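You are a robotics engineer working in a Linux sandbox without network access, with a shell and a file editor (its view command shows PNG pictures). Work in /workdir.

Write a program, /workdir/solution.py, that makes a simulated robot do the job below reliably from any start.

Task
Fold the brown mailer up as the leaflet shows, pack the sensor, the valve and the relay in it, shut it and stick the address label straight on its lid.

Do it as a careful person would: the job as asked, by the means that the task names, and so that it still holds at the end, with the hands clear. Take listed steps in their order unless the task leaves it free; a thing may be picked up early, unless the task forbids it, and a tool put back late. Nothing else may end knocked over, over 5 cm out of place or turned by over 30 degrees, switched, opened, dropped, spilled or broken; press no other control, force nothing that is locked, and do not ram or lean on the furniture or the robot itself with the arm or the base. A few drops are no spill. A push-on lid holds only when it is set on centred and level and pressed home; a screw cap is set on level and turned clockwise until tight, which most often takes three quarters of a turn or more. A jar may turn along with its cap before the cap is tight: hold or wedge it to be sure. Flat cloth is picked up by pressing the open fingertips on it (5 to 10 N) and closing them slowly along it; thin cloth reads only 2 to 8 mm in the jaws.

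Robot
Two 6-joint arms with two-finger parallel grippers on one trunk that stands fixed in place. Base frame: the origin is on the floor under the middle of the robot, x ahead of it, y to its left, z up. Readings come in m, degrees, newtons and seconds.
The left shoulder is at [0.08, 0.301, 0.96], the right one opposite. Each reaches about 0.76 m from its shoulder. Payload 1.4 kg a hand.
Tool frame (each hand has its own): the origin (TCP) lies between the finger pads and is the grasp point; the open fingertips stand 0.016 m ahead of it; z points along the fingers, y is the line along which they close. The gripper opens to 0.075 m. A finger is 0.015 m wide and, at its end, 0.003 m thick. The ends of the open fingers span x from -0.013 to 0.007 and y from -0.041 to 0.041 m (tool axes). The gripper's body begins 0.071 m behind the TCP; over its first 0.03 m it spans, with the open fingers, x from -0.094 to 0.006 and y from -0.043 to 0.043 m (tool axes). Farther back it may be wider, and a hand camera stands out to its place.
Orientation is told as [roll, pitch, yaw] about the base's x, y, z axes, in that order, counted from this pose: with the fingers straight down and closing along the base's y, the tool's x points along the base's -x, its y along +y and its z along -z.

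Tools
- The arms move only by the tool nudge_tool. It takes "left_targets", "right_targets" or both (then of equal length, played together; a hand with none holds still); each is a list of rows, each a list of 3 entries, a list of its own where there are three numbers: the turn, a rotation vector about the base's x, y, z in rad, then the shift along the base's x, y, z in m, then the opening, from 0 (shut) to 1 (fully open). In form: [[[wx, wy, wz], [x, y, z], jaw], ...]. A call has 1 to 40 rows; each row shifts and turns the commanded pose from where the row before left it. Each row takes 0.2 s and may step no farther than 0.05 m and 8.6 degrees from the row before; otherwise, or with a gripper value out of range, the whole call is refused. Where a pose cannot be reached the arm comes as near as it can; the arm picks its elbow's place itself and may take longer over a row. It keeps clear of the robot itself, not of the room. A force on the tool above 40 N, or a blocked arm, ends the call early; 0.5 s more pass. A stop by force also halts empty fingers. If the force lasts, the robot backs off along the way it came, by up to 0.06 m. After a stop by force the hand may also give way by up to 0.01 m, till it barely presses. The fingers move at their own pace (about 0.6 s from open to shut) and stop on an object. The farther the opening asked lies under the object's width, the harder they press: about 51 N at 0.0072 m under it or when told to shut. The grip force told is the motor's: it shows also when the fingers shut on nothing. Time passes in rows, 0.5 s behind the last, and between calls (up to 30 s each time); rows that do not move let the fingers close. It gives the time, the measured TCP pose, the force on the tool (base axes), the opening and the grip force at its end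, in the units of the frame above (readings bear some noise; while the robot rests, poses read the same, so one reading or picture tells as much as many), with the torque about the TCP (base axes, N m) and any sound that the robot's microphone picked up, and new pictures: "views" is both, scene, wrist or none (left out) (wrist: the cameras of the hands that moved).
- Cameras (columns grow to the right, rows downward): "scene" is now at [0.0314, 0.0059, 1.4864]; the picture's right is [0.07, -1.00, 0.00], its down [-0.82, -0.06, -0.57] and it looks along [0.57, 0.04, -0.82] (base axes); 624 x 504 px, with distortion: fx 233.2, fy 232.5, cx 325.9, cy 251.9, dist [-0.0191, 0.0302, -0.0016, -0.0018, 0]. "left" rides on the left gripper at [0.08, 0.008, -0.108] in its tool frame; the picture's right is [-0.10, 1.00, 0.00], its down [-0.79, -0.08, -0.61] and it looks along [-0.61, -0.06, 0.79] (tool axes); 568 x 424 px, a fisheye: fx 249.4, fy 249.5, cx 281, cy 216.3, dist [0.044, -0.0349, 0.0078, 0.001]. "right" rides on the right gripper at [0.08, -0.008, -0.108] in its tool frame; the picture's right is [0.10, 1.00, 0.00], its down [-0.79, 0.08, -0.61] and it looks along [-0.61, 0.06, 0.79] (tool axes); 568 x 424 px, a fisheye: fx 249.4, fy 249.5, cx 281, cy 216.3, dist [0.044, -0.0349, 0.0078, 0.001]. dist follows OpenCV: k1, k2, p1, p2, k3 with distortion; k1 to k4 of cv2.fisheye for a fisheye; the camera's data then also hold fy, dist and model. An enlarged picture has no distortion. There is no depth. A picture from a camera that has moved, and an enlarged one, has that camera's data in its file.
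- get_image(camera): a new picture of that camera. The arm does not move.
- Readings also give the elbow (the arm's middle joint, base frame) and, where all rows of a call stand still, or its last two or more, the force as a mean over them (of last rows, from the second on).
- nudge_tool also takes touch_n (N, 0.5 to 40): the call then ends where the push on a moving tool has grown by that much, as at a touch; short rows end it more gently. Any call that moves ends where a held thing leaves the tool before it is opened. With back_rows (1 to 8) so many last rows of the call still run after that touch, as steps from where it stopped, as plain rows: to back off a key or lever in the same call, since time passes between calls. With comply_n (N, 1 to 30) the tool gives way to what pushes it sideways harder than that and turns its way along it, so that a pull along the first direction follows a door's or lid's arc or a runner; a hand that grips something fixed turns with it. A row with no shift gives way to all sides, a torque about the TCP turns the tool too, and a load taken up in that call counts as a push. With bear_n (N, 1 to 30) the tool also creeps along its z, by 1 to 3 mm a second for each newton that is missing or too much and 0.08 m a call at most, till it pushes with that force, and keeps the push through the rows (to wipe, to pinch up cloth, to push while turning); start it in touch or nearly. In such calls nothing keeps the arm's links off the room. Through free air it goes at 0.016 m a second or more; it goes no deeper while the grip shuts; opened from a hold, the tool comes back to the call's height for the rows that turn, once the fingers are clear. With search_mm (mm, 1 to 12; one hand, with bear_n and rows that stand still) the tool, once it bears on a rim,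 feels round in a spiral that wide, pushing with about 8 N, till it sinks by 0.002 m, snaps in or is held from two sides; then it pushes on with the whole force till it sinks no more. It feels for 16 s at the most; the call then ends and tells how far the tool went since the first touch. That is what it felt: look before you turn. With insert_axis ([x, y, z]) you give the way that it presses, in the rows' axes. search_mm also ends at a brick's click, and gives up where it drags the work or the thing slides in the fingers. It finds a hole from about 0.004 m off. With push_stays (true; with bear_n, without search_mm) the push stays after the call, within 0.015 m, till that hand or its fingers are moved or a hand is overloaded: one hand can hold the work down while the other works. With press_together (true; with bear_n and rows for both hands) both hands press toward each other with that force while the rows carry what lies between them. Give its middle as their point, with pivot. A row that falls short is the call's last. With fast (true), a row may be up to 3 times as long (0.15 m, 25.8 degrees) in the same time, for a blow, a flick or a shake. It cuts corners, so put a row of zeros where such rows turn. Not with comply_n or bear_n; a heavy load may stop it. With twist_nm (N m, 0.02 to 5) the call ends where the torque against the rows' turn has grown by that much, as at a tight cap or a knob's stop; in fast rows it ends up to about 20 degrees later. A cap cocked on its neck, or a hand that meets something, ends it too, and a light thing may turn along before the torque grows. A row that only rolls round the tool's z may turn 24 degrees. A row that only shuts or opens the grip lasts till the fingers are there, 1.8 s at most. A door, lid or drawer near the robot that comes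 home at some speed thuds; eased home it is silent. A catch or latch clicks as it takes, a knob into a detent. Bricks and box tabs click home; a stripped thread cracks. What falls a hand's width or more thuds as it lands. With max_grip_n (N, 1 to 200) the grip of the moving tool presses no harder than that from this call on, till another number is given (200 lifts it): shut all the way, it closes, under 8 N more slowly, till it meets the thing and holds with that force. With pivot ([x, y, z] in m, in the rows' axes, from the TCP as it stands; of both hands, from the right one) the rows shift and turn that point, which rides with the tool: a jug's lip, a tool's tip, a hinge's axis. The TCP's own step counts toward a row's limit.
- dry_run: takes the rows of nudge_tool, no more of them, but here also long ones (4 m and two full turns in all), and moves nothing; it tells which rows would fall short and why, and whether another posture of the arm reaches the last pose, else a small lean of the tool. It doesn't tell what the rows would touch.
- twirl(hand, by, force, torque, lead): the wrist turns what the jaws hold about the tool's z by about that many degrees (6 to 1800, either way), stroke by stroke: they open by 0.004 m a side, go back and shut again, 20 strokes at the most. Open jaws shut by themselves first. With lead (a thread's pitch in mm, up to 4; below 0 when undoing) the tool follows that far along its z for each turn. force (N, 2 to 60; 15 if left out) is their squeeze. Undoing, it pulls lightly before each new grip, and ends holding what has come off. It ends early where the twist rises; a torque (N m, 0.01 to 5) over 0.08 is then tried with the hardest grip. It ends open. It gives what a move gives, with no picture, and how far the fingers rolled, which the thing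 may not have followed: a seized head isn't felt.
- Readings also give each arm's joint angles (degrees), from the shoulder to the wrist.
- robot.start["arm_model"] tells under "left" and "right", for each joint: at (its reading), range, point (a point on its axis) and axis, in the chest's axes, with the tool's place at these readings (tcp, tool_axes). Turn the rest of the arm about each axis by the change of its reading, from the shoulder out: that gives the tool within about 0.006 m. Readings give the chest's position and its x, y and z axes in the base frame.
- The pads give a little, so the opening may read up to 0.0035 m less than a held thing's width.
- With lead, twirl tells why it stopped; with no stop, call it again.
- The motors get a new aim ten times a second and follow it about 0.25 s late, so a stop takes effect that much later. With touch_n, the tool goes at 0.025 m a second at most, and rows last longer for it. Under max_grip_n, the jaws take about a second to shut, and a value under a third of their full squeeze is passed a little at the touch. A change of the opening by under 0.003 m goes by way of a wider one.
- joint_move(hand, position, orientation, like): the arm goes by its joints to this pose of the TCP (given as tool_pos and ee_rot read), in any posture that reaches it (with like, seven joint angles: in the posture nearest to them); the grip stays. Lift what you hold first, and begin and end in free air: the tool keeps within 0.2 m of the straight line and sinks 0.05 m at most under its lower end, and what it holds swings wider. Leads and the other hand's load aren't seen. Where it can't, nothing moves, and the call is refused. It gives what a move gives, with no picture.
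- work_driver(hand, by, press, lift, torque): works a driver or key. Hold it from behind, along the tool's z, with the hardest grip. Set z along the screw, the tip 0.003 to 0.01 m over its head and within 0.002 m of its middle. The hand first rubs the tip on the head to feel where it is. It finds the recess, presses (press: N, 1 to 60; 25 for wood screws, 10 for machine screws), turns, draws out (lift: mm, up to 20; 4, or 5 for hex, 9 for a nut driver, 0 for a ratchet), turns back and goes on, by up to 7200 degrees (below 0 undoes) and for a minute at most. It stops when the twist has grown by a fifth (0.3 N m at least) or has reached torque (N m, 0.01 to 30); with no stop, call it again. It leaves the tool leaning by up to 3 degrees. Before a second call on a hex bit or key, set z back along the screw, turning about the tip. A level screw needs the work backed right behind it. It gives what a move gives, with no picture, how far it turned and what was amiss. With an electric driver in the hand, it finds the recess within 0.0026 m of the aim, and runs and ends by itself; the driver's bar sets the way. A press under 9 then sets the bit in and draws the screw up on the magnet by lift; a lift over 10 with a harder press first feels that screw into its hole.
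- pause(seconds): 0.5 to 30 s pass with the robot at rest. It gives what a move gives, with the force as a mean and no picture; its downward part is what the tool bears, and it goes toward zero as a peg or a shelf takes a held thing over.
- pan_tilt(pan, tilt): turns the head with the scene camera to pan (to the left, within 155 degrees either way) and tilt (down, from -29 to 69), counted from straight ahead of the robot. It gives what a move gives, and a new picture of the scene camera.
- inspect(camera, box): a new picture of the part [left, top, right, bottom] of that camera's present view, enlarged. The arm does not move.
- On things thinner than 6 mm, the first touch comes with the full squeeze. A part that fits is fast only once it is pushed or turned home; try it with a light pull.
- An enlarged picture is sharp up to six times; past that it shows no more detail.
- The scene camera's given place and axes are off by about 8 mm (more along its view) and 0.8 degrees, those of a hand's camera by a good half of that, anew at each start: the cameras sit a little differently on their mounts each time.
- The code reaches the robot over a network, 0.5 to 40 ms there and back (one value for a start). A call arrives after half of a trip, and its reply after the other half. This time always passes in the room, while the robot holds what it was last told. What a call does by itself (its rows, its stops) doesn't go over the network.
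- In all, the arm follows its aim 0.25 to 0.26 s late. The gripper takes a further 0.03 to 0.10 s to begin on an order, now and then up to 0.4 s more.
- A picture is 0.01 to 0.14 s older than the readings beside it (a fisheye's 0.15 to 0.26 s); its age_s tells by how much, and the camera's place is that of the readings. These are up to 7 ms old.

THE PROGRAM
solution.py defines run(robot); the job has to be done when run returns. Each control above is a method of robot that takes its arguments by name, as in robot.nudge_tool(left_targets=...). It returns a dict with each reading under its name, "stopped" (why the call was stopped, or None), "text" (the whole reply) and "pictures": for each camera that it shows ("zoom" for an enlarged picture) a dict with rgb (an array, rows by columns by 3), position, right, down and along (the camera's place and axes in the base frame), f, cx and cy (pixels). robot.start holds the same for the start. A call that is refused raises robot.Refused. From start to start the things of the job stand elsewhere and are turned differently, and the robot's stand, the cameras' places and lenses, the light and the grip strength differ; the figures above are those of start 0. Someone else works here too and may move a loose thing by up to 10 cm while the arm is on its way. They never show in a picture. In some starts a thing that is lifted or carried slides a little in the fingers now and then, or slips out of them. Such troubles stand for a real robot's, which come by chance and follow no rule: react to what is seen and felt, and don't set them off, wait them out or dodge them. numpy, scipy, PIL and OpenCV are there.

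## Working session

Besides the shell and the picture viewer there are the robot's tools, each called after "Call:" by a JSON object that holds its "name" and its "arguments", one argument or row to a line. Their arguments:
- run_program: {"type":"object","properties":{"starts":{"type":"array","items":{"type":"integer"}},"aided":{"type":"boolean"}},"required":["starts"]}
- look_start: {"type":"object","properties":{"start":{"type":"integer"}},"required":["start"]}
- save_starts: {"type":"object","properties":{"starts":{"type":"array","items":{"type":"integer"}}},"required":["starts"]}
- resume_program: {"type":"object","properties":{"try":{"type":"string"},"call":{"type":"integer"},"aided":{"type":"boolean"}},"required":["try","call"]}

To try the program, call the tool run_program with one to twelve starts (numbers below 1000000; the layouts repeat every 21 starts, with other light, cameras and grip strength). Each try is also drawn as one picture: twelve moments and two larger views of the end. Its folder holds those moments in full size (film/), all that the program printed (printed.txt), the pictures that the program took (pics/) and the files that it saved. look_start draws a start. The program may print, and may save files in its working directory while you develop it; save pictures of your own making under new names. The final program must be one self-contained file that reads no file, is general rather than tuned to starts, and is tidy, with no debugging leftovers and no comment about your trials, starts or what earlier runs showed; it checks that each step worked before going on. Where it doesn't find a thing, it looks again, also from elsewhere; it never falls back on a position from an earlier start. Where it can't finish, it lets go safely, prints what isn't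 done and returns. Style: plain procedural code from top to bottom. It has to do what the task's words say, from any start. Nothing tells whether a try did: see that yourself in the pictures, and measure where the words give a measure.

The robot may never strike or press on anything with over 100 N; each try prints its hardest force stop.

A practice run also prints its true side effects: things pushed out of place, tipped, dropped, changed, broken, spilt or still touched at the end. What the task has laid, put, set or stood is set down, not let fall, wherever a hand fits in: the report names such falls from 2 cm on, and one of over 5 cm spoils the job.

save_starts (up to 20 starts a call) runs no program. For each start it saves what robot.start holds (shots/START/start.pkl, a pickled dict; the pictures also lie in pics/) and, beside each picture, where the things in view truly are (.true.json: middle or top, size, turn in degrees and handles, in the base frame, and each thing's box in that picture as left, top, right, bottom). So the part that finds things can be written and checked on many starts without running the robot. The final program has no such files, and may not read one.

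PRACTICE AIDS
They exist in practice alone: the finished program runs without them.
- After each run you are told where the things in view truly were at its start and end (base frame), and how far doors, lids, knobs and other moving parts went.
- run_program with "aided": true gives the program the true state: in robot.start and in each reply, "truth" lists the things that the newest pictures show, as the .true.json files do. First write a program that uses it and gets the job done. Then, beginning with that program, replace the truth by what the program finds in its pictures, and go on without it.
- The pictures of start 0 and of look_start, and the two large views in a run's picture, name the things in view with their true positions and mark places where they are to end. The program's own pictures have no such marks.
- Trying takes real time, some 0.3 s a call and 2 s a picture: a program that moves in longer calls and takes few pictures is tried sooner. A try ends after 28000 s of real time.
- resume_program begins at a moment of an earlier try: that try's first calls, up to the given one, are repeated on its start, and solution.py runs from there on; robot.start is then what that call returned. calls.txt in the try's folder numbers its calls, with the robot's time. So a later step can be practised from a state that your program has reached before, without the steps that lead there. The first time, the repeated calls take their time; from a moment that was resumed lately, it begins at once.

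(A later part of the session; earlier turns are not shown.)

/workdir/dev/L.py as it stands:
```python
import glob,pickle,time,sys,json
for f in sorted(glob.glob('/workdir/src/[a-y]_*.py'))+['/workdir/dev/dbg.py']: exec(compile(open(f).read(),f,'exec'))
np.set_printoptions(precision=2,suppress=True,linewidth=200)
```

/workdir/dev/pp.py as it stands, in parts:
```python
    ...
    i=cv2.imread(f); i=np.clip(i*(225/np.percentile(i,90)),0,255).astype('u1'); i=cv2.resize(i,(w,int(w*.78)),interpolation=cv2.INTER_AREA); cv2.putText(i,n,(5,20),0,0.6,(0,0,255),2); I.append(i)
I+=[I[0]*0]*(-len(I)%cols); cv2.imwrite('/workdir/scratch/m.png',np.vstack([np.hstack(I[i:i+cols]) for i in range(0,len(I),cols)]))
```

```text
truly, at the end (base frame, m): brown mailer middle [0.41, -0.005, 0.741], turned -90.0 degrees; address label middle [0.424, -0.018, 0.806], turned -89.0 degrees; brown mailer right wall top middle [0.41, -0.095, 0.807], turned to 87.8 degrees (shut 90.0, open 0.0); brown mailer left wall top middle [0.409, 0.085, 0.807], turned to 87.4 degrees (shut 90.0, open 0.0); brown mailer right front ear middle [0.374, -0.095, 0.775], turned to 89.5 degrees (shut 90.0, open 0.0); brown mailer left front ear middle [0.374, 0.085, 0.775], turned to 89.5 degrees (shut 90.0, open 0.0); brown mailer right outer wall middle [0.41, -0.099, 0.774], turned to 89.5 degrees (shut 90.0, open 0.0); brown mailer left outer wall middle [0.409, 0.088, 0.774], turned to 89.5 degrees (shut 90.0, open 0.0); label feeder middle [0.567, -0.246, 0.777], turned -115.0 degrees; brown mailer right inner wall middle [0.41, -0.092, 0.775], turned to 91.6 degrees (shut 90.0, open 0.0); brown mailer left inner wall middle [0.41, 0.081, 0.775], turned to 92.0 degrees (shut 90.0, open 0.0); brown mailer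 right lid wing middle [0.419, -0.087, 0.78], turned to 91.2 degrees (shut 90.0, open 0.0); brown mailer left lid wing middle [0.418, 0.077, 0.78], turned to 89.2 degrees (shut 90.0, open 0.0); brown mailer right back ear middle [0.446, -0.095, 0.775], turned to 89.5 degrees (shut 90.0, open 0.0); brown mailer left back ear middle [0.445, 0.085, 0.775], turned to 89.5 degrees (shut 90.0, open 0.0); brown mailer front wall middle [0.348, -0.005, 0.774], turned to 84.2 degrees (shut 90.0, open 0.0)
truly, parts that move: brown mailer left inner wall turns from 90 (shut) to 0 (open) degrees: 0 at the start, 0 to 105.5 on the way, 92 at the end; brown mailer right front ear turns from 90 (shut) to 0 (open) degrees: -0 at the start, -78.8 to 172 on the way, 89.5 at the end; brown mailer left wall top turns from 90 (shut) to 0 (open) degrees: 0 at the start, 0 to 90.5 on the way, 87.4 at the end; brown mailer right outer wall turns from 90 (shut) to 0 (open) degrees: -0 at the start, -0 to 90.5 on the way, 89.5 at the end; brown mailer front wall turns from 90 (shut) to 0 (open) degrees: 0 at the start, 0 to 161.8 on the way, 84.2 at the end; brown mailer left back ear turns from 90 (shut) to 0 (open) degrees: 0 at the start, 0 to 172 on the way, 89.5 at the end; brown mailer right wall top turns from 90 (shut) to 0 (open) degrees: 0 at the start, 0 to 98.9 on the way, 87.8 at the end; brown mailer left outer wall turns from 90 (shut) to 0 (open) degrees: -0 at the start, -0 to 90.4 on the way, 89.5 at the end
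The label lies 10 mm and 0.5 degrees off its place.
The mailer is folded, packed, shut and labelled.

start 228: the program ran to its end; ended at 924 s after 485 calls; force stops 0; side effects: none; picture: runs/076_start228/film.png
truly, at the start (base frame, m): brown mailer middle [0.328, 0.038, 0.741], turned -60.0 degrees; sensor middle [0.407, 0.38, 0.748], turned 40.0 degrees; brown mailer inside top [0.332, 0.04, 0.743], turned -60.0 degrees; valve middle [0.319, 0.337, 0.749], turned -57.0 degrees; relay middle [0.505, 0.307, 0.75], turned -98.0 degrees; address label middle [0.465, -0.396, 0.815], turned -53.0 degrees; brown mailer front wall middle [0.249, -0.008, 0.741], turned to 0.0 degrees (shut 90.0, open 0.0); brown mailer right front ear middle [0.308, -0.108, 0.741], turned to -0.0 degrees (shut 90.0, open 0.0); brown mailer right outer wall middle [0.391, -0.072, 0.741], turned to -0.0 degrees (shut 90.0, open 0.0); brown mailer left front ear middle [0.192, 0.094, 0.741], turned to -0.0 degrees (shut 90.0, open 0.0); brown mailer right wall top middle [0.409, -0.103, 0.741], turned to 0.0 degrees (shut 90.0, open 0.0); brown mailer right inner wall middle [0.426, -0.133, 0.741], turned to 0.0 degrees (shut 90.0, open 0.0); brown mailer left outer wall middle [0.266, 0.147, 0.741], turned to -0.0 degrees (shut 90.0, open 0.0); brown mailer back wall middle [0.408, 0.083, 0.741], turned to -0.0 degrees (shut 90.0, open 0.0); brown mailer right back ear middle [0.464, -0.018, 0.741], turned to 0.0 degrees (shut 90.0, open 0.0); brown mailer left inner wall middle [0.23, 0.209, 0.741], turned to 0.0 degrees (shut 90.0, open 0.0)
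truly, at the end (base frame, m): brown mailer middle [0.405, -0.026, 0.741], turned -84.0 degrees; address label middle [0.408, -0.043, 0.806], turned -83.0 degrees; label feeder middle [0.495, -0.373, 0.777], turned -53.0 degrees; brown mailer right front ear middle [0.38, -0.119, 0.774], turned to 89.5 degrees (shut 90.0, open 0.0); brown mailer right wall top middle [0.415, -0.115, 0.807], turned to 87.6 degrees (shut 90.0, open 0.0); brown mailer left wall top middle [0.396, 0.064, 0.807], turned to 87.7 degrees (shut 90.0, open 0.0); brown mailer right outer wall middle [0.415, -0.119, 0.774], turned to 89.6 degrees (shut 90.0, open 0.0); brown mailer left front ear middle [0.361, 0.06, 0.774], turned to 89.5 degrees (shut 90.0, open 0.0); brown mailer left outer wall middle [0.396, 0.068, 0.774], turned to 89.6 degrees (shut 90.0, open 0.0); brown mailer right inner wall middle [0.414, -0.111, 0.775], turned to 91.7 degrees (shut 90.0, open 0.0); brown mailer right lid wing middle [0.418, -0.105, 0.78], turned to 92.7 degrees (shut 90.0, open 0.0); brown mailer left inner wall middle [0.396, 0.06, 0.775], turned to 91.6 degrees (shut 90.0, open 0.0); brown mailer left lid wing middle [0.401, 0.056, 0.78], turned to 91.8 degrees (shut 90.0, open 0.0); brown mailer left back ear middle [0.43, 0.068, 0.774], turned to 89.5 degrees (shut 90.0, open 0.0); brown mailer right back ear middle [0.449, -0.112, 0.774], turned to 89.5 degrees (shut 90.0, open 0.0); brown mailer front wall middle [0.345, -0.032, 0.774], turned to 86.4 degrees (shut 90.0, open 0.0)
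truly, parts that move: brown mailer front wall turns from 90 (shut) to 0 (open) degrees: 0 at the start, 0 to 161.6 on the way, 86.4 at the end; brown mailer right front ear turns from 90 (shut) to 0 (open) degrees: -0 at the start, -78.6 to 172 on the way, 89.5 at the end; brown mailer right outer wall turns from 90 (shut) to 0 (open) degrees: -0 at the start, -0 to 90.4 on the way, 89.6 at the end; brown mailer left front ear turns from 90 (shut) to 0 (open) degrees: -0 at the start, -78.6 to 172 on the way, 89.5 at the end; brown mailer right wall top turns from 90 (shut) to 0 (open) degrees: 0 at the start, 0 to 98.8 on the way, 87.6 at the end; brown mailer right inner wall turns from 90 (shut) to 0 (open) degrees: 0 at the start, 0 to 110.5 on the way, 91.7 at the end; brown mailer left outer wall turns from 90 (shut) to 0 (open) degrees: -0 at the start, -0 to 90.4 on the way, 89.6 at the end; brown mailer back wall turns from 90 (shut) to 0 (open) degrees: -0 at the start, -0.3 to 91.2 on the way, 87.8 at the end
The label lies 3 mm and 1.2 degrees off its place.
The mailer is folded, packed, shut and labelled.
```

```bash
cd /workdir; cat src/i_label.py; cat dev/lab.py; ls runs/076_start210 runs/076_start210/film; ls runs/076_start210/pics | tail -8
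```

```text
# ---------------------------------------------------------------- the label
# Its own axes: the origin is its middle, x runs from its free end toward the feeder, z up.

FEEDER = 75.0  # its height
PINCH = 15  # how much of the label goes between the fingers
DROOP = 11  # how far its other end then hangs down


def best_places(score, count):
    """The highest peaks of a stack of score maps, as (score, map, row, column)."""
    top, peaks = score.max(0), []
    for _ in range(count):
        i, j = np.unravel_index(top.argmax(), top.shape)
        peaks.append((top[i, j], score[:, i, j].argmax(), i, j))
        cv2.circle(top, (int(j), int(i)), 15, -9, -1)
    return peaks


def label_guesses(pic):
    """Places where a pale oblong lies on a dark block."""
    grey = from_above(pic, scene_camera(pic), pic['rgb'].astype(np.float32).mean(2), FEEDER)
    grey = np.clip(grey / np.median(grey[60:160, 130:330]), 0.5, 0.9)
    x, y = np.mgrid[-105:106:3, -105:106:3]
    yaws, score = range(-60, 61, 6), []
    for yaw in yaws:
        u, v = x * cos(yaw) + y * sin(yaw), abs(y * cos(yaw) - x * sin(yaw))
        pale, dark = (abs(u) < 43) & (v < 28), (u > -10) & (u < 75) & (v < 54) & ((u > 49) | (v > 34))
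        score.append(cv2.filter2D(grey, -1, pale / pale.sum() - dark / dark.sum()))
    guesses = [flat_pose(100 + 3 * i, -700 + 3 * j, yaws[k], TABLE + FEEDER) for s, k, i, j in best_places(np.array(score), 12) if s > 0.2]
    return [guess for guess in guesses if on_table(guess[:3, 3], 0)][:2]


def fit_label(pic, camera, guess, least, loose=0.1):
    """The pose of a label, where at least that share of its pale rim shows, or None; it lies loose mm off its plane."""
    t = np.linspace(-0.9, 0.9, 20)[:, None]
    sides = ((45 * X, 30 * Y), (-45 * X, 30 * Y), (30 * Y, 45 * X), (-30 * Y, 45 * X))
    rim, out = np.vstack([a + t * b for a, b in sides]), np.vstack([unit(a) + 0 * t for a, _ in sides])
    eye = (inv(guess) @ camera)[:3, 3]
    normal = out + Z * np.sum(out * (rim - eye), 1, keepdims=True) / eye[2]
    J = np.c_[normal, np.radians(np.cross(rim, normal))]
    grey = np.log(pic['rgb'].astype(np.float32).mean(2) + 10)
    v, spread = np.zeros(6), np.array([20, 20, loose, loose / 4, loose / 4, 20])
    for reach in (14, 9, 5, 3, 2, 2):
        steps = np.arange(-reach - 1, reach + 1.1, 0.25)
        line = sample(grey, project(pic, at(inv(camera) @ guess @ twist(v), rim[:, None] + steps[:, None] * out[:, None])))
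        fall = (line[:, :-8] - line[:, 8:]).clip(0) * (line[:, :-8] > np.percentile(line, 75) - 0.3)
        fall *= np.minimum.accumulate(line[:, ::-1] < line.max(1, keepdims=True) - 0.1, 1)[:, ::-1][:, 8:] + 0.5
        steps = steps[4:-4]
        weight = (fall - 0.6 * fall.max(1, keepdims=True)).clip(0) * (abs(steps - steps[fall.argmax(1), None]) < 2)
        offset, good = weight @ steps / (weight.sum(1) + 1e-9), fall.max(1) > 0.18
        step = np.zeros(6)
        for width in reach * np.array([1, 0.5, 0.33, 0.33]):
            trust = good / (1 + ((offset - J @ step) / width) ** 2) / (4 * width) ** 2
            step = np.linalg.solve(J.T @ (J * trust[:, None]) + np.diag(spread ** -2), J.T @ (trust * offset) - v / spread ** 2)
        v = v + step
    fitting = good & (abs(offset - J @ step) < 1.2)
    debug('label', (guess @ twist(v))[:3, 3], round(heading(guess @ twist(v)), 1), v, fitting.sum())
    return guess @ twist(v) if fitting.mean() > least else None


def find_label():
    travel(right=[aside('right')])
    for pan, tilt in ((0, 58), (-25, 55), (-40, 48)):
        S['view'] = prepare(dict(call('pan_tilt', pan=pan, tilt=tilt)['pictures']['scene']))
        for guess in label_guesses(S['view']):
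            pic = enlarged(guess[:3, 3], 130)
            label = fit_label(pic, scene_camera(pic), guess, 0.55)
            if label is not None:
                return label
    raise Failed('the label is not to be seen')


def by_label(label, grasp, pitch, **more):
    """The way of the right hand that pinches the label's free end, which is bent up by the pitch."""
    slant, sign = grasp
    return aim([0, 0, 0], [cos(slant), sin(slant), 0], sign * Z, frame=label @ shift(PINCH - 45, 0, 0) @ turn(Y, pitch), **more)


def on_the_lid():
    """The pose that the label is to have, as the leaflet shows it."""
    return S['box'] @ flat_pose(18, 65 * cos(fold('back')) - 1, 90, 68)


def best_pitch(label, grasp, liked, shifts):
    """How good a pinch is for the right arm, also when it is shifted, and its best pitch."""
    def merit(pitch):
        poses = [by_label(label @ shift(p), grasp, pitch)['pose'] for p in shifts]
        x, y, z = at(inv(S['box']) @ poses[0], HAND).T
        blocked = np.any((abs(x) < 110) & (abs(y) < 85) & (z < 85) & (np.linalg.norm(HAND, axis=1) > 50))
        return 5 * min(8, *[leeway('right', pose, 165) for pose in poses]) - 100 * blocked - abs(pitch - liked) / 2

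    return max((merit(pitch), pitch) for pitch in range(24, 55, 3))


def plan_pinch(label):
    """The grasp with which the label can be both taken and laid, and the pitch at either end."""
    plans = []
    for grasp in ((slant, sign) for sign in (1, -1) for slant in range(-25, 26, 5)):
        first = best_pitch(label, grasp, 24, ((0, 0, 0), (-40, 0, 75), (14, 0, 90)))
        last = best_pitch(on_the_lid(), grasp, 39, ((0, 0, 12), (-30, 0, 14), (20, 0, 70)))
        plans.append((first[0] + last[0] - abs(grasp[0]) / 2, grasp, first[1], last[1]))
    debug('pinch', max(plans))
    return max(plans)[1:]


def take_label():
    """Pinches the label's free end and peels it off the feeder."""
    label = find_label()
    grasp, pitch, later = plan_pinch(label)
    over = by_label(label @ shift(-40, 0, 75), grasp, pitch, jaw=48)
    travel(right=[parked('right'), over])
    seen = fit_label(picture('right'), hand_camera('right'), label, 0.45, 5)
    if seen is None:
        require(np.linalg.norm((find_label() - label)[:2, 3]) < 6, 'the label has moved')
        travel(right=[parked('right'), over])
    else:
        label = flat_pose(*seen[:2, 3], heading(seen), seen[2, 3])
    w = by_label(label, grasp, pitch)
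    approach('right', [backed(w, 45), backed(w, 25)])
    for short in (0, 6, 12):
        w = by_label(label @ shift(-short, 0, 0), grasp, pitch, jaw=48)
        move(step=8, right=[w])
        settle('right', close=2, tries=2)
        move(rest=2, right=[{**w, 'jaw': 0}])
        rep('right')
        if gap('right') < 1.3:
            break
        move(rest=2, right=[w])
    else:
        raise Failed('the fingers shut on the feeder')
    x, y, _ = at(inv(label) @ tool_pose('right'), TIP)
    move(step=6, right=[by_label(label @ shift(x, 0, z), grasp, pitch) for x, z in ((2, 15), (7, 32), (14, 50), (14, 90))])
    travel(right=[{**over, 'jaw': 0}])
    seen = fit_label(picture('right'), hand_camera('right'), label, 0.6, 5)
    require(seen is None or np.linalg.norm((seen - label)[:2, 3]) > 15, 'the label has stayed on the feeder')
    S['pinch'] = grasp, later, x + 45, y


def lay_label():
    """Sets the label's far edge on the lid, and lays the label down from there."""
    grasp, pitch, depth, across = S['pinch']
    free = 90 - depth
    look(moved=8, needed=False)
    lid = on_the_lid()

    def held(height, above=0):
        along = depth - PINCH + free - np.sqrt(free ** 2 - height ** 2)
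        return by_label(lid @ shift(along, across, height + above), grasp, pitch)

    hanging = pitch + np.degrees(DROOP / free)
    touch = free * sin(hanging)
    travel(right=[held(touch, 45)])
    travel(left=[aim([-150, 60, 190], 0.8 * X - 0.1 * Y - Z, Y, jaw=OPEN)])
    approach('right', [shifted(held(touch, 34), [10, -8, 0]), held(touch, 14)])
    rep('right')
    if look('left', 3, needed=False) > 0.4:
        label = on_the_lid() @ shift(0, 0, 14) @ turn(Y, hanging, 45 * X)
        seen = fit_label(S['picture'], hand_camera('left'), label, 0.3, 4)
        debug('in hand', None if seen is None else S['box'][:3, :3].T @ (at(seen, 45 * X) - at(label, 45 * X)), (on_the_lid() - lid)[:3, 3], label_truth())
        if seen is not None:
            lid = lid @ shift(np.clip((at(label, 45 * X) - at(seen, 45 * X)) @ lid[:3, 0], -12, 12) * X)
            move(step=4, right=[held(touch, 14)])
    S['left']['local'] = np.zeros(6)
    last = held(12)
    move(step=4, right=[held(touch, 4)] + [held(height) for height in np.linspace(touch, 12, 5)])
    S['pinch'] = None
    rep('right'); peek('laid', c=(0, 0, 68), half=130)
    hold = aim([24, 2, 0], [0, -sin(40), -cos(40)], X, [6, 0, 16], -8 * Z, on_the_lid(), jaw=0)
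    travel(left=[shifted(idle(hold, 70), -40 * X, jaw=0), idle(hold, 15)])
    move(step=6, left=[idle(hold), hold])
    move(step=4, right=[{**last, 'jaw': 10}] * 2 + [shifted(last, -12 * Y)])
    move(step=5, right=[shifted(last, [0, -30, 2]), shifted(last, [10, -35, 50])])
    lift(30, left=0)


def label_on_lid():
    pic = enlarged(on_the_lid()[:3, 3], 130)
    return fit_label(pic, scene_camera(pic), on_the_lid(), 0.5)


def press_label():
    """Presses the label on with both fingertips, from its middle outward, and measures how it lies."""
    def tips(x, jaw, up=0, force=0):
        return aim([x, 0, 1 + up], 0.35 * X - Z, Y, force=-force * Z, frame=on_the_lid(), jaw=jaw)

    hold = on_rim('left')
    travel(left=[idle(hold, 30), idle(hold, 10)])
    move(step=8, left=[idle(hold), hold])
    travel(right=[tips(0, 20, 60), tips(0, 20, 10)])
    settle('right', close=1.5)
    spots = [(x, jaw) for jaw in (20, 50) for x in (0, 13, 26, 38, -13, -26, -38)]
    move(step=15, right=[tips(*spot, *dab) for spot in spots for dab in ((8, 0), (0, 0), (0, 7), (0, 0), (8, 0))])
    lift(left=0, right=50)
    see_lid()
    label = label_on_lid()
    peek('end', c=(0, 0, 68), half=130); debug(label_truth())
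    require(label is not None, 'the label is not to be seen on the lid')
    off = inv(on_the_lid()) @ label
    print('The label lies %.0f mm and %.1f degrees off its place.' % (np.linalg.norm(off[:2, 3]), abs(heading(off))))
    require(lid_angle() > SHUT, 'the lid has opened')


import sys,glob,re
for d in sorted(sum([glob.glob('/workdir/runs/%s_start*'%p) for p in sys.argv[1:]],[])):
    t=open(d+'/dbg.txt').read()
    m=re.findall(r'\] \(array\(\[(.*?)\]\), (.*?), (\d+)\)',t); h=re.findall(r'in hand (None|\[.*?\])',t); l=re.findall(r'The label lies.*',t)
    if m: print(d.split('/')[-1],m[-1],h,l)
runs/076_start210:
calls.txt
film
film.png
pics
printed.txt
solution.py

runs/076_start210/film:
00_0s.png
01_34s.png
02_62s.png
03_99s.png
04_150s.png
05_215s.png
06_301s.png
07_419s.png
08_577s.png
09_676s.png
10_780s.png
11_883s.png
493_left.json
493_left.png
495_left.json
495_left.png
497_zoom.json
497_zoom.png
498_zoom.json
498_zoom.png
```

View /workdir/runs/076_start210/film.png

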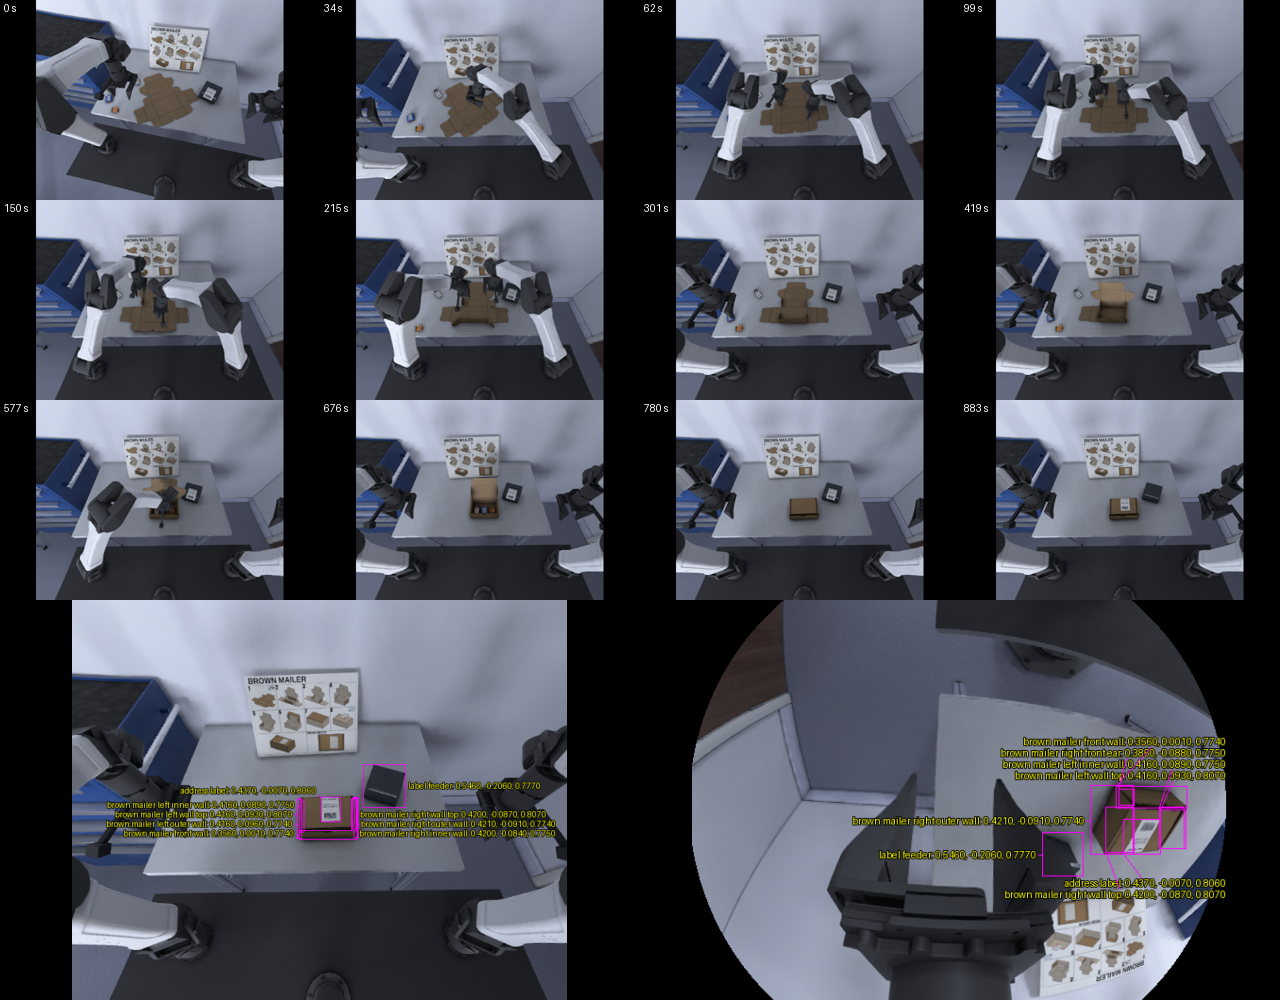

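```bash
cd /workdir; cat > dev/last.py <<'E'
import sys,glob,cv2,numpy as np
ims=[]
for d in sorted(sum([glob.glob('/workdir/runs/%s_start*'%p) for p in sys.argv[1:]],[])):
    f=sorted(glob.glob(d+'/pics/*_zoom.png'))[-1]
    im=cv2.imread(f); h,w=im.shape[:2]; im=cv2.resize(im,(400,int(400*h/w)),interpolation=cv2.INTER_AREA)
    im=cv2.resize(im,(400,400)); cv2.putText(im,d.split('/')[-1],(5,18),0,0.6,(0,255,255),2); ims.append(im)
while len(ims)%4: ims.append(0*ims[0])
cv2.imwrite('/workdir/scratch/m.png',np.vstack([np.hstack(ims[i:i+4]) for i in range(0,len(ims),4)]))
E
python3 dev/last.py 076
```

```text
(no output)
```

View /workdir/scratch/m.png

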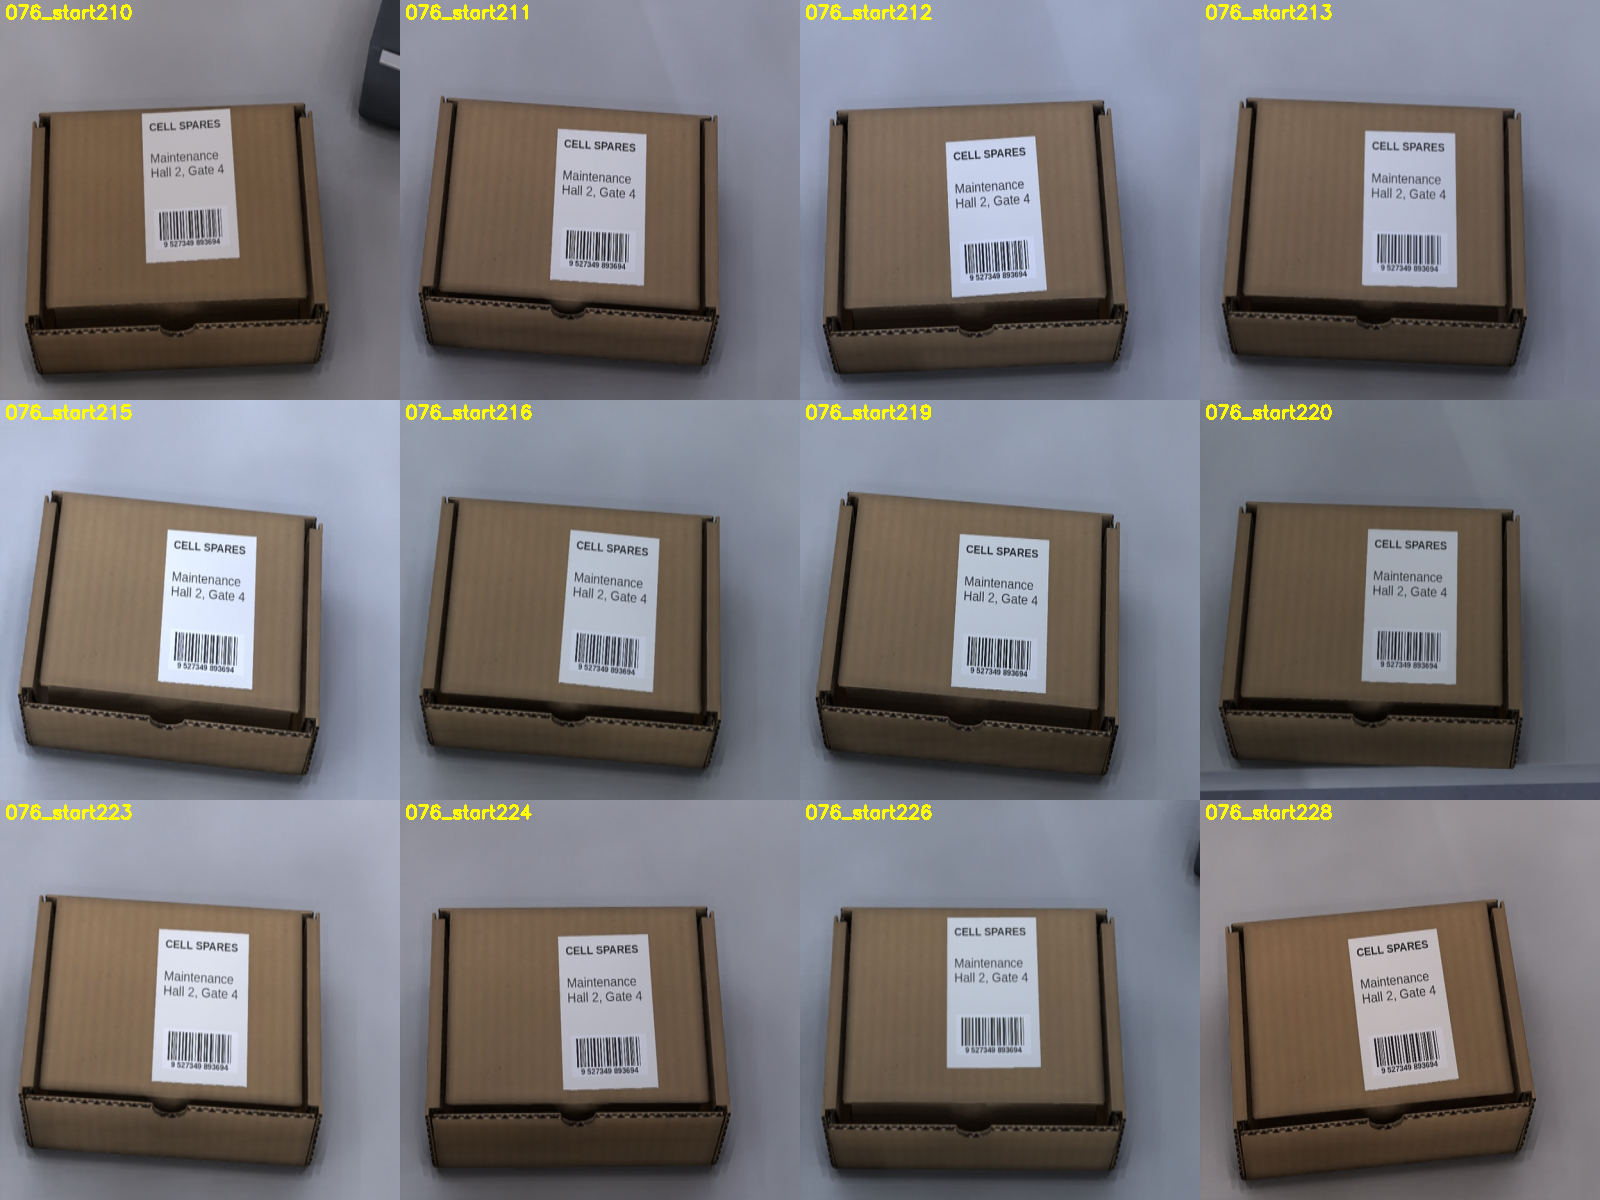

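```bash
cd /workdir; cat scratch/lg.py; cat dev/replay.py | head -60; tail -32 runs/076_start210/calls.txt | cut -c1-150; ls runs/076_start210/pics | grep png | tail -14; ls runs/076_start226/pics | grep png | tail -14
```

```text
exec(open('/workdir/dev/L.py').read())
def load(run):
    L=[]
    with open(f'/workdir/runs/{run}/log.pkl','rb') as f:
        while True:
            try: L.append(pickle.load(f))
            except EOFError: break
    return L
def state(run,ck):
    S.update(pickle.loads(zlib.decompress(base64.b64decode(open(f'/workdir/runs/{run}/ck_{ck}.txt').read()))))
def pics(run):
    out=[]
    for n,r in load(run):
        for k,p in r.get('pictures',{}).items():
            p=dict(p); p['rgb']=cv2.imdecode(p['rgb'],1); p['truth']={t['name']:t for t in r.get('truth') or []}; p['key']=k; out.append(p)
    return out
def bright(im,q=93): return np.clip(im*(225/np.percentile(im,q)),0,255).astype('u1')
"replay.py RUN : runs the try's own program on its logged replies, and saves commands, aims and readings"
import sys,pickle,cv2,numpy as np,os,io,contextlib
run=sys.argv[1]; L=[]
with open(f'/workdir/runs/{run}/log.pkl','rb') as f:
    while True:
        try: L.append(pickle.load(f))
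        except EOFError: break
G={}; exec(open(f'/workdir/runs/{run}/solution.py').read(),G); G['D']['replay']=True
G['debug']=lambda *a,**k:None; G['checkpoint']=lambda n:None; G['rep']=lambda *a,**k:None
start=pickle.load(open(f'/workdir/runs/{run}/start.pkl','rb')) if os.path.exists(f'/workdir/runs/{run}/start.pkl') else pickle.load(open(f'/workdir/shots/{run.split("start")[1]}/start.pkl','rb'))
out=[]
class R:
    i=0; Refused=Exception
    def __getattr__(s,name):
        def f(**kw):
            if s.i>=len(L) or L[s.i][0]!=name: print('diverged at',s.i+1,name); pickle.dump(out,open(f'/workdir/scratch/rp_{run}.pkl','wb')); os._exit(0)
            r=dict(L[s.i][1]); s.i+=1; r['pictures']={k:{**p,'rgb':cv2.imdecode(p['rgb'],1)} for k,p in r['pictures'].items()}
            S=G['S']
            if 'left_tool_pos' in r:
                fr=sys._getframe(); names=[]
                while fr: names.append(fr.f_code.co_name); fr=fr.f_back
                out.append(dict(n=s.i,name=name,stack=names,rows={h:kw.get(h+'_targets') for h in G['SIDE']},stopped=r['stopped'],
                   **{h:dict(q=S[h]['q'].copy(),lead=S[h]['lead'].copy(),force=S[h]['way']['force'].copy(),before=S[h]['command'].copy(),read=G['joints_for'](h,G['read_pose'](h,r)),F=r[h+'_contact_force']) for h in G['SIDE']}))
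            return r
        return f
R.start=start
with contextlib.redirect_stdout(io.StringIO()): G['run'](R())
pickle.dump(out,open(f'/workdir/scratch/rp_{run}.pkl','wb')); print(run,len(out))
414 800.9 s nudge_tool
415 804.2 s nudge_tool
416 806.0 s nudge_tool
417 807.7 s nudge_tool
418 808.7 s pause
419 808.8 s get_image
420 813.1 s nudge_tool
421 815.7 s nudge_tool
422 817.6 s nudge_tool
423 819.7 s nudge_tool
424 823.0 s nudge_tool
425 824.8 s nudge_tool
426 828.0 s nudge_tool
427 830.3 s nudge_tool
428 834.3 s nudge_tool
429 835.0 s nudge_tool
430 835.8 s nudge_tool
431 836.5 s nudge_tool
432 845.1 s nudge_tool
433 853.7 s nudge_tool
434 862.2 s nudge_tool
435 865.6 s nudge_tool
436 868.1 s nudge_tool
437 871.7 s nudge_tool
438 875.1 s nudge_tool
439 876.1 s pause
440 876.1 s get_image
441 877.2 s pause
442 877.2 s get_image
443 882.3 s nudge_tool
444 882.4 s inspect
445 882.6 s inspect
444_left.png
446_left.png
448_zoom.png
449_zoom.png
451_scene.png
452_zoom.png
455_right.png
463_right.png
464_zoom.png
470_left.png
493_left.png
495_left.png
497_zoom.png
498_zoom.png
481_left.png
483_left.png
485_zoom.png
486_zoom.png
488_scene.png
489_zoom.png
492_right.png
500_right.png
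501_zoom.png
507_left.png
529_left.png
531_left.png
533_zoom.png
534_zoom.png
```

```bash
cd /workdir; cat src/a_base.py src/c_see.py
```

```text
import itertools
import re

import numpy as np
import cv2
from scipy.optimize import least_squares
from scipy.spatial.transform import Rotation

# Lengths are in mm, angles in degrees, forces in N. A pose is a 4 x 4 matrix.

TABLE = 740.0
SIDE = {'left': 1, 'right': -1}
S = {}


# ---------------------------------------------------------------- geometry

def sin(a):
    return np.sin(np.radians(a))


def cos(a):
    return np.cos(np.radians(a))


def unit(v):
    v = np.asarray(v, float)
    return v / (np.linalg.norm(v, axis=-1, keepdims=True) + 1e-12)


def shift(*p):
    T = np.eye(4)
    T[:3, 3] = np.ravel(p)
    return T


def turn(axis, angle, about=(0, 0, 0)):
    """The pose that turns by angle round the axis through a point."""
    T = np.eye(4)
    T[:3, :3] = cv2.Rodrigues(unit(axis) * np.radians(angle))[0]
    T[:3, 3] = about - T[:3, :3] @ about
    return T


def twist(v):
    """The pose made of a shift v[:3] and a rotation vector v[3:]."""
    return shift(v[:3]) @ turn(v[3:], np.linalg.norm(v[3:]))


def rotvec(T):
    return np.degrees(Rotation.from_matrix(T[:3, :3]).as_rotvec())


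def inv(T):
    return np.linalg.inv(T)


def at(T, p):
    return np.asarray(p, float) @ T[:3, :3].T + T[:3, 3]


def flat_pose(x, y, yaw, z=TABLE):
    return shift(x, y, z) @ turn(Z, yaw)


def heading(T):
    return np.degrees(np.arctan2(T[1, 0], T[0, 0]))


def wrap(a, period=360):
    return (a + period / 2) % period - period / 2


X, Y, Z = np.eye(3)
DOWN = np.diag([-1.0, 1, -1, 1])


# ---------------------------------------------------------------- the arms' joints

def chain(h, q):
    """A point on each joint's axis, the axes, and the tool's pose."""
    s = SIDE[h]
    base = shift(60, 300 * s, 960) @ turn(Z, -s * q[0])
    upper = base @ shift(20, 0, 0) @ turn(Y, q[1])
    fore = upper @ shift(0, 0, 264) @ turn(Y, q[2] - 90)
    wrist = fore @ shift(245, 0, 60) @ turn(Y, q[3] - 90)
    hand = wrist @ shift(0, 0, -74) @ turn(X, s * (q[4] - 90)) @ turn(Z, s * q[5]) @ DOWN
    points = np.array([T[:3, 3] for T in (base, upper, fore, wrist, hand, hand)])
    axes = np.array([-s * Z, base[:3, 1], base[:3, 1], base[:3, 1], s * wrist[:3, 0], -s * hand[:3, 2]])
    return points, axes, hand @ shift(44, 0, 166.3)


def forward(h, q):
    return chain(h, q)[2]


def joints_for(h, T):
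    s = SIDE[h]
    w = at(T, [-44, 0, -166.3]) - [60, 300 * s, 960]
    yaw = np.degrees(np.arctan2(w[1], w[0]))
    pitch, roll, spin = Rotation.from_matrix((turn(Z, -yaw) @ T @ DOWN)[:3, :3]).as_euler('YXZ', degrees=True)
    v = np.array([np.hypot(w[0], w[1]) - 20 + 74 * sin(pitch), w[2] + 74 * cos(pitch)])
    fore = np.hypot(245, 60)
    bend = np.degrees(np.arccos(np.clip((v @ v - 264 ** 2 - fore ** 2) / (2 * 264 * fore), -1, 1)))
    q2 = np.degrees(np.arctan2(v[0], v[1]) - np.arctan2(fore * sin(bend), 264 + fore * cos(bend)))
    q3 = bend + np.degrees(np.arctan2(60, 245))
    return np.array([-s * yaw, q2, q3, pitch + 180 - q2 - q3, s * roll + 90, s * spin])


def read_pose(h, reply):
    T = shift(1000 * np.array(reply[h + '_tool_pos']))
    T[:3, :3] = Rotation.from_euler('xyz', reply[h + '_ee_rot'], degrees=True).as_matrix()
    return T @ DOWN


# ---------------------------------------------------------------- pictures

def camera_pose(pic):
    T = shift(1000 * np.array(pic['position']))
    u, _, v = np.linalg.svd(np.column_stack([pic['right'], pic['down'], pic['along']]))
    T[:3, :3] = u @ v
    return T


def project(pic, p):
    """Pixels of points given in the camera's axes."""
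    x, y, z = np.moveaxis(p, -1, 0)
    k = pic.get('dist')
    if 'fish' in str(pic.get('model')):
        r = np.hypot(x, y) + 1e-9
        t = np.minimum(np.arctan2(r, z), 1.6)
        g = t * (1 + k[0] * t ** 2 + k[1] * t ** 4 + k[2] * t ** 6 + k[3] * t ** 8) / r
        x, y = x * g, y * g
    else:
        x, y = x / np.maximum(z, 1), y / np.maximum(z, 1)
        if k is not None:
            r = np.minimum(x * x + y * y, 4)
            g = 1 + k[0] * r + k[1] * r * r
            x, y = x * g + 2 * k[2] * x * y + k[3] * (r + 2 * x * x), y * g + k[2] * (r + 2 * y * y) + 2 * k[3] * x * y
    return np.stack([pic['cx'] + pic['f'] * x, pic['cy'] + pic.get('fy', pic['f']) * y], -1)


def sample(image, px):
    return cv2.remap(image, px.astype(np.float32), None, cv2.INTER_LINEAR, borderValue=0)


def prepare(pic):
    """Adds to a picture how brown each pixel is, how much like the table, and where it shows anything."""
    rgb = pic['rgb'].astype(np.float32)
    red, green, blue = np.moveaxis(cv2.GaussianBlur(rgb, (0, 0), 0.8) + 4, -1, 0)
    warm, mid = np.log(red / blue), np.log(green / blue)
    valid = np.ones(warm.shape, np.uint8)
    if 'fish' in str(pic.get('model')):
        valid[:] = 0
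        cv2.circle(valid, (int(pic['cx']), int(pic['cy'])), 268, 1, -1)
    grey = (valid > 0) & (blue > 50) & (warm < 0.1) & (warm > -0.45)
    if grey.any():
        warm, mid = warm - np.median(warm[grey]), mid - np.median(mid[grey])
    pic['brown'] = ((warm > 0.3) & (warm < 1.15) & (mid > 0.42 * warm) & (mid < 0.8 * warm)).astype(np.float32)
    ratio = np.median((blue / red)[pic['brown'] > 0]) if pic['brown'].any() else 0.55
    pic['pale'] = rgb[..., 2] - 0.8 * ratio * rgb[..., 0]
    pic['red'] = cv2.GaussianBlur(rgb[..., 0] - 0.4 * rgb[..., 2], (0, 0), 1)
    pic['warm'], pic['valid'] = warm, cv2.erode(valid, np.ones((5, 5), np.uint8), borderValue=0)
    return pic


def mailer_mask(pic, T, poses, scale=1):
    """The pixels that the mailer covers, with T leading from its axes to the camera's."""
    mask = np.zeros(np.multiply(pic['valid'].shape, scale), np.uint8)
    for name, (points, _) in RIMS.items():
        px = np.clip(project(pic, at(T @ poses[name], np.concatenate([points, points.mean(0)[None]]))), -3000, 3000)
        for face in ((px + 0.5) * scale - 0.5) * 8:
            cv2.fillPoly(mask, [face.astype(np.int32)], 1, shift=3)
    return mask


def match_outline(pic, T, folds, reach):
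    """Pairs points of the mailer's outline with the nearest border between card and background in the picture."""
    poses = panel_poses(folds)
    mask = mailer_mask(pic, T, poses, 2).astype(np.float32)
    names, points, px, normal = [], [], [], []
    for name, (rim, way) in RIMS.items():
        p = project(pic, at(T @ poses[name], rim))
        n = unit(project(pic, at(T @ poses[name], rim + way)) - p)[..., ::-1] * [1, -1]
        plus, minus = (sample(mask, (p + k * n) * 2 + 0.5) for k in (2.5, -2.5))
        n = n * np.sign(minus - plus)[..., None]
        outer = (np.sum((p - p[::-1]) * n, -1) > 0) & (abs(minus - plus) > 0.9)
        outer &= sample(mask, (p + 7 * n) * 2 + 0.5) < 0.1
        names += [name] * outer.sum()
        points.append(rim[outer]), px.append(p[outer]), normal.append(n[outer])
    names, points, px, normal = np.array(names), np.vstack(points), np.vstack(px), np.vstack(normal)
    if len(px) == 0:
        return names, points, px, normal, 0
    steps = np.arange(-reach - 6, reach + 6.1, 0.5)
    line = px[:, None] + steps[:, None] * normal[:, None]
    pale, brown, valid = (sample(pic[k].astype(np.float32), line) for k in ('pale', 'brown', 'valid'))
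    i = np.arange(12, len(steps) - 12)
    rise = (pale[:, i + 2] - pale[:, i - 2]) / (pale[:, i + 5] + 10).clip(10)
    good = (brown[:, i - 12] > 0.5) & (brown[:, i + 7] < 0.5) & (brown[:, i + 12] < 0.5) & (valid[:, i + 5] * valid[:, i - 12] > 0.9)
    rise = np.where(good & (rise > 0.1), pale[:, i + 2] - pale[:, i - 2], 0)
    best = np.argmax(rise / (1 + (steps[i] / reach) ** 2), 1)
    rows = np.arange(len(px))
    found = (rise[rows, best] > 0) & (best > 0) & (best < len(i) - 1)
    near = i[best][:, None] + np.arange(-3, 4)
    slope = (pale[rows[:, None], near + 1] - pale[rows[:, None], near - 1]).clip(1e-3) ** 2
    offset = (steps[near] * slope).sum(1) / slope.sum(1)
    seen = int(((valid[:, len(steps) // 2] > 0.9) & (brown[:, len(steps) // 2 - 12] > 0.5)).sum())
    return names[found], points[found], (px + offset[:, None] * normal)[found], normal[found], seen


def match_lines(pic, T, folds, reach):
    """Pairs points of the creases, cuts and slots in view with the nearest dark lines in the picture."""
    poses = panel_poses(folds)
    lines = [line for line in LINES if all(abs(folds.get(name, 0)) < 8 for name in line[1])]
    if not lines:
        return np.array([], str), np.zeros((0, 3)), np.zeros((0, 2)), np.zeros((0, 2)), 0
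    names = np.array([panel for panel, _, p in lines for _ in p])
    points = np.vstack([p for _, _, p in lines])
    here, along, across = (np.vstack([at(poses[panel], p + unit(p[1] - p[0]) @ R) for panel, _, p in lines])
                           for R in (np.zeros((3, 3)), np.eye(3), turn(Z, 90)[:3, :3]))
    px, along, across = (project(pic, at(T, p)) for p in (here, along, across))
    along = unit(along - px)
    normal = along[:, ::-1] * [1, -1]
    scale = abs(np.sum((across - px) * normal, 1))
    steps = np.arange(-reach - 1, reach + 1.1, 0.5)
    line = px[:, None] + steps[:, None] * normal[:, None]
    flank = (np.maximum(3, 5 * scale)[:, None] * normal)[:, None]
    middle, one, other = (sum(sample(pic['red'], line + k * flank + j * along[:, None]) for j in (-2, 0, 2)) for k in (0, 1, -1))
    clear = np.min([sample(pic['brown'] * pic['valid'], line + k * flank) for k in (1.3, -1.3)], 0) > 0.9
    depth = np.where(clear, 1 - middle / np.minimum(one, other).clip(10), 0)
    best = np.argmax(depth / (1 + (steps / reach) ** 2), 1)
    deepest = depth[np.arange(len(px)), best]
    weight = (depth - 0.5 * deepest[:, None]).clip(0) * (abs(steps - steps[best, None]) < 2 + 3 * scale[:, None])
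    offset = weight @ steps / (weight.sum(1) + 1e-9)
    seen = clear[:, len(steps) // 2] & (scale > 0.5) & ~hidden(here, inv(T)[:3, 3], poses)
    found = seen & (deepest > 0.05) & (best > 0) & (best < len(steps) - 1)
    return names[found], points[found], (px + offset[:, None] * normal)[found], normal[found], int(seen.sum())


def match(pic, T, folds, reach):
    edges, lines = match_outline(pic, T, folds, reach), match_lines(pic, T, folds, min(reach, 10))
    if reach > 12:
        return edges
    return (*[np.concatenate(pair) for pair in zip(edges[:4], lines[:4])], edges[4] + lines[4])


def outline_misses(pic, T, folds, pairs):
    names, points, px, normal, _ = pairs
    poses = panel_poses(folds)
    moved = np.empty_like(points)
    for name in set(names):
        moved[names == name] = at(poses[name], points[names == name])
    return np.sum((project(pic, at(T, moved)) - px) * normal, 1)


def fluting(pic, T, folds, name, edge):
    """How plainly a picture shows the card's flutes along the cut edge of a panel."""
    points = np.concatenate([np.linspace(a, b, int(2 * np.hypot(*np.subtract(a, b)))) for a, b in zip(edge, edge[1:])])
    points = np.stack([np.c_[points, np.full(len(points), z)] for z in np.arange(-1.5, 4.6, 0.5)])
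    line = sample(np.log(pic['rgb'][..., 0].astype(np.float32) + 6), project(pic, at(T @ panel_poses(folds)[name], points)))
    return np.median(abs(cv2.GaussianBlur(line, (7, 1), 1) - cv2.GaussianBlur(line, (31, 1), 6)), 1).max()


def fit_shape(pic, explain, spread):
    """Finds rough numbers v, within three times their spread, for which the mailer covers the brown of a picture."""
    worth = pic['brown'] - 0.4

    def score(v):
        (T,), folds = explain(v)
        return (mailer_mask(pic, T, panel_poses(folds)) * worth).sum() - 30 * np.sum((v / spread) ** 2)

    v = np.zeros(len(spread))
    for size in (1, 0.5, 0.25, 0.12):
        for step in size * np.diag(spread)[spread > 1.9]:
            v = max((v + k * step for k in (0, 1, -1, 2, -2)), key=score)
    return v


def fit_outline(pics, explain, spread, reaches, start=0):
    """Finds the numbers v, each about as large as its spread, for which explain(v) lays the mailer on the pictures.

    explain gives the mailer's pose in each camera, and its folds. Returned are v and the share of the
    outline in view that fits.
    """
    spread = np.asarray(spread, float)
    v = np.zeros(len(spread)) + start
    centre = v * (abs(v) > spread)

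    def misses(v):
        poses, folds = explain(v)
        return np.concatenate([outline_misses(p, T, folds, m) for p, T, m in zip(pics, poses, matches)])

    for reach in reaches:
        poses, folds = explain(v)
        matches = [match(p, T, folds, reach) for p, T in zip(pics, poses)]
        miss = misses(v)
        J = np.column_stack([(misses(v + 0.05 * e) - miss) / 0.05 for e in np.eye(len(v))])
        step = np.zeros(len(v))
        for width in reach * np.array([1, 0.6, 0.4, 0.3, 0.25, 0.25]):
            weight = 1 / (1 + ((miss + J @ step) / width) ** 2) ** 2 / (4 * width) ** 2
            information = J.T @ (J * weight[:, None])
            step = -np.linalg.solve(information + np.diag(spread ** -2), J.T @ (weight * miss) + (v - centre) / spread ** 2)
        v = v + step
    return v, (abs(misses(v)) < 1.3).sum() / max(sum(m[4] for m in matches), 100)
```

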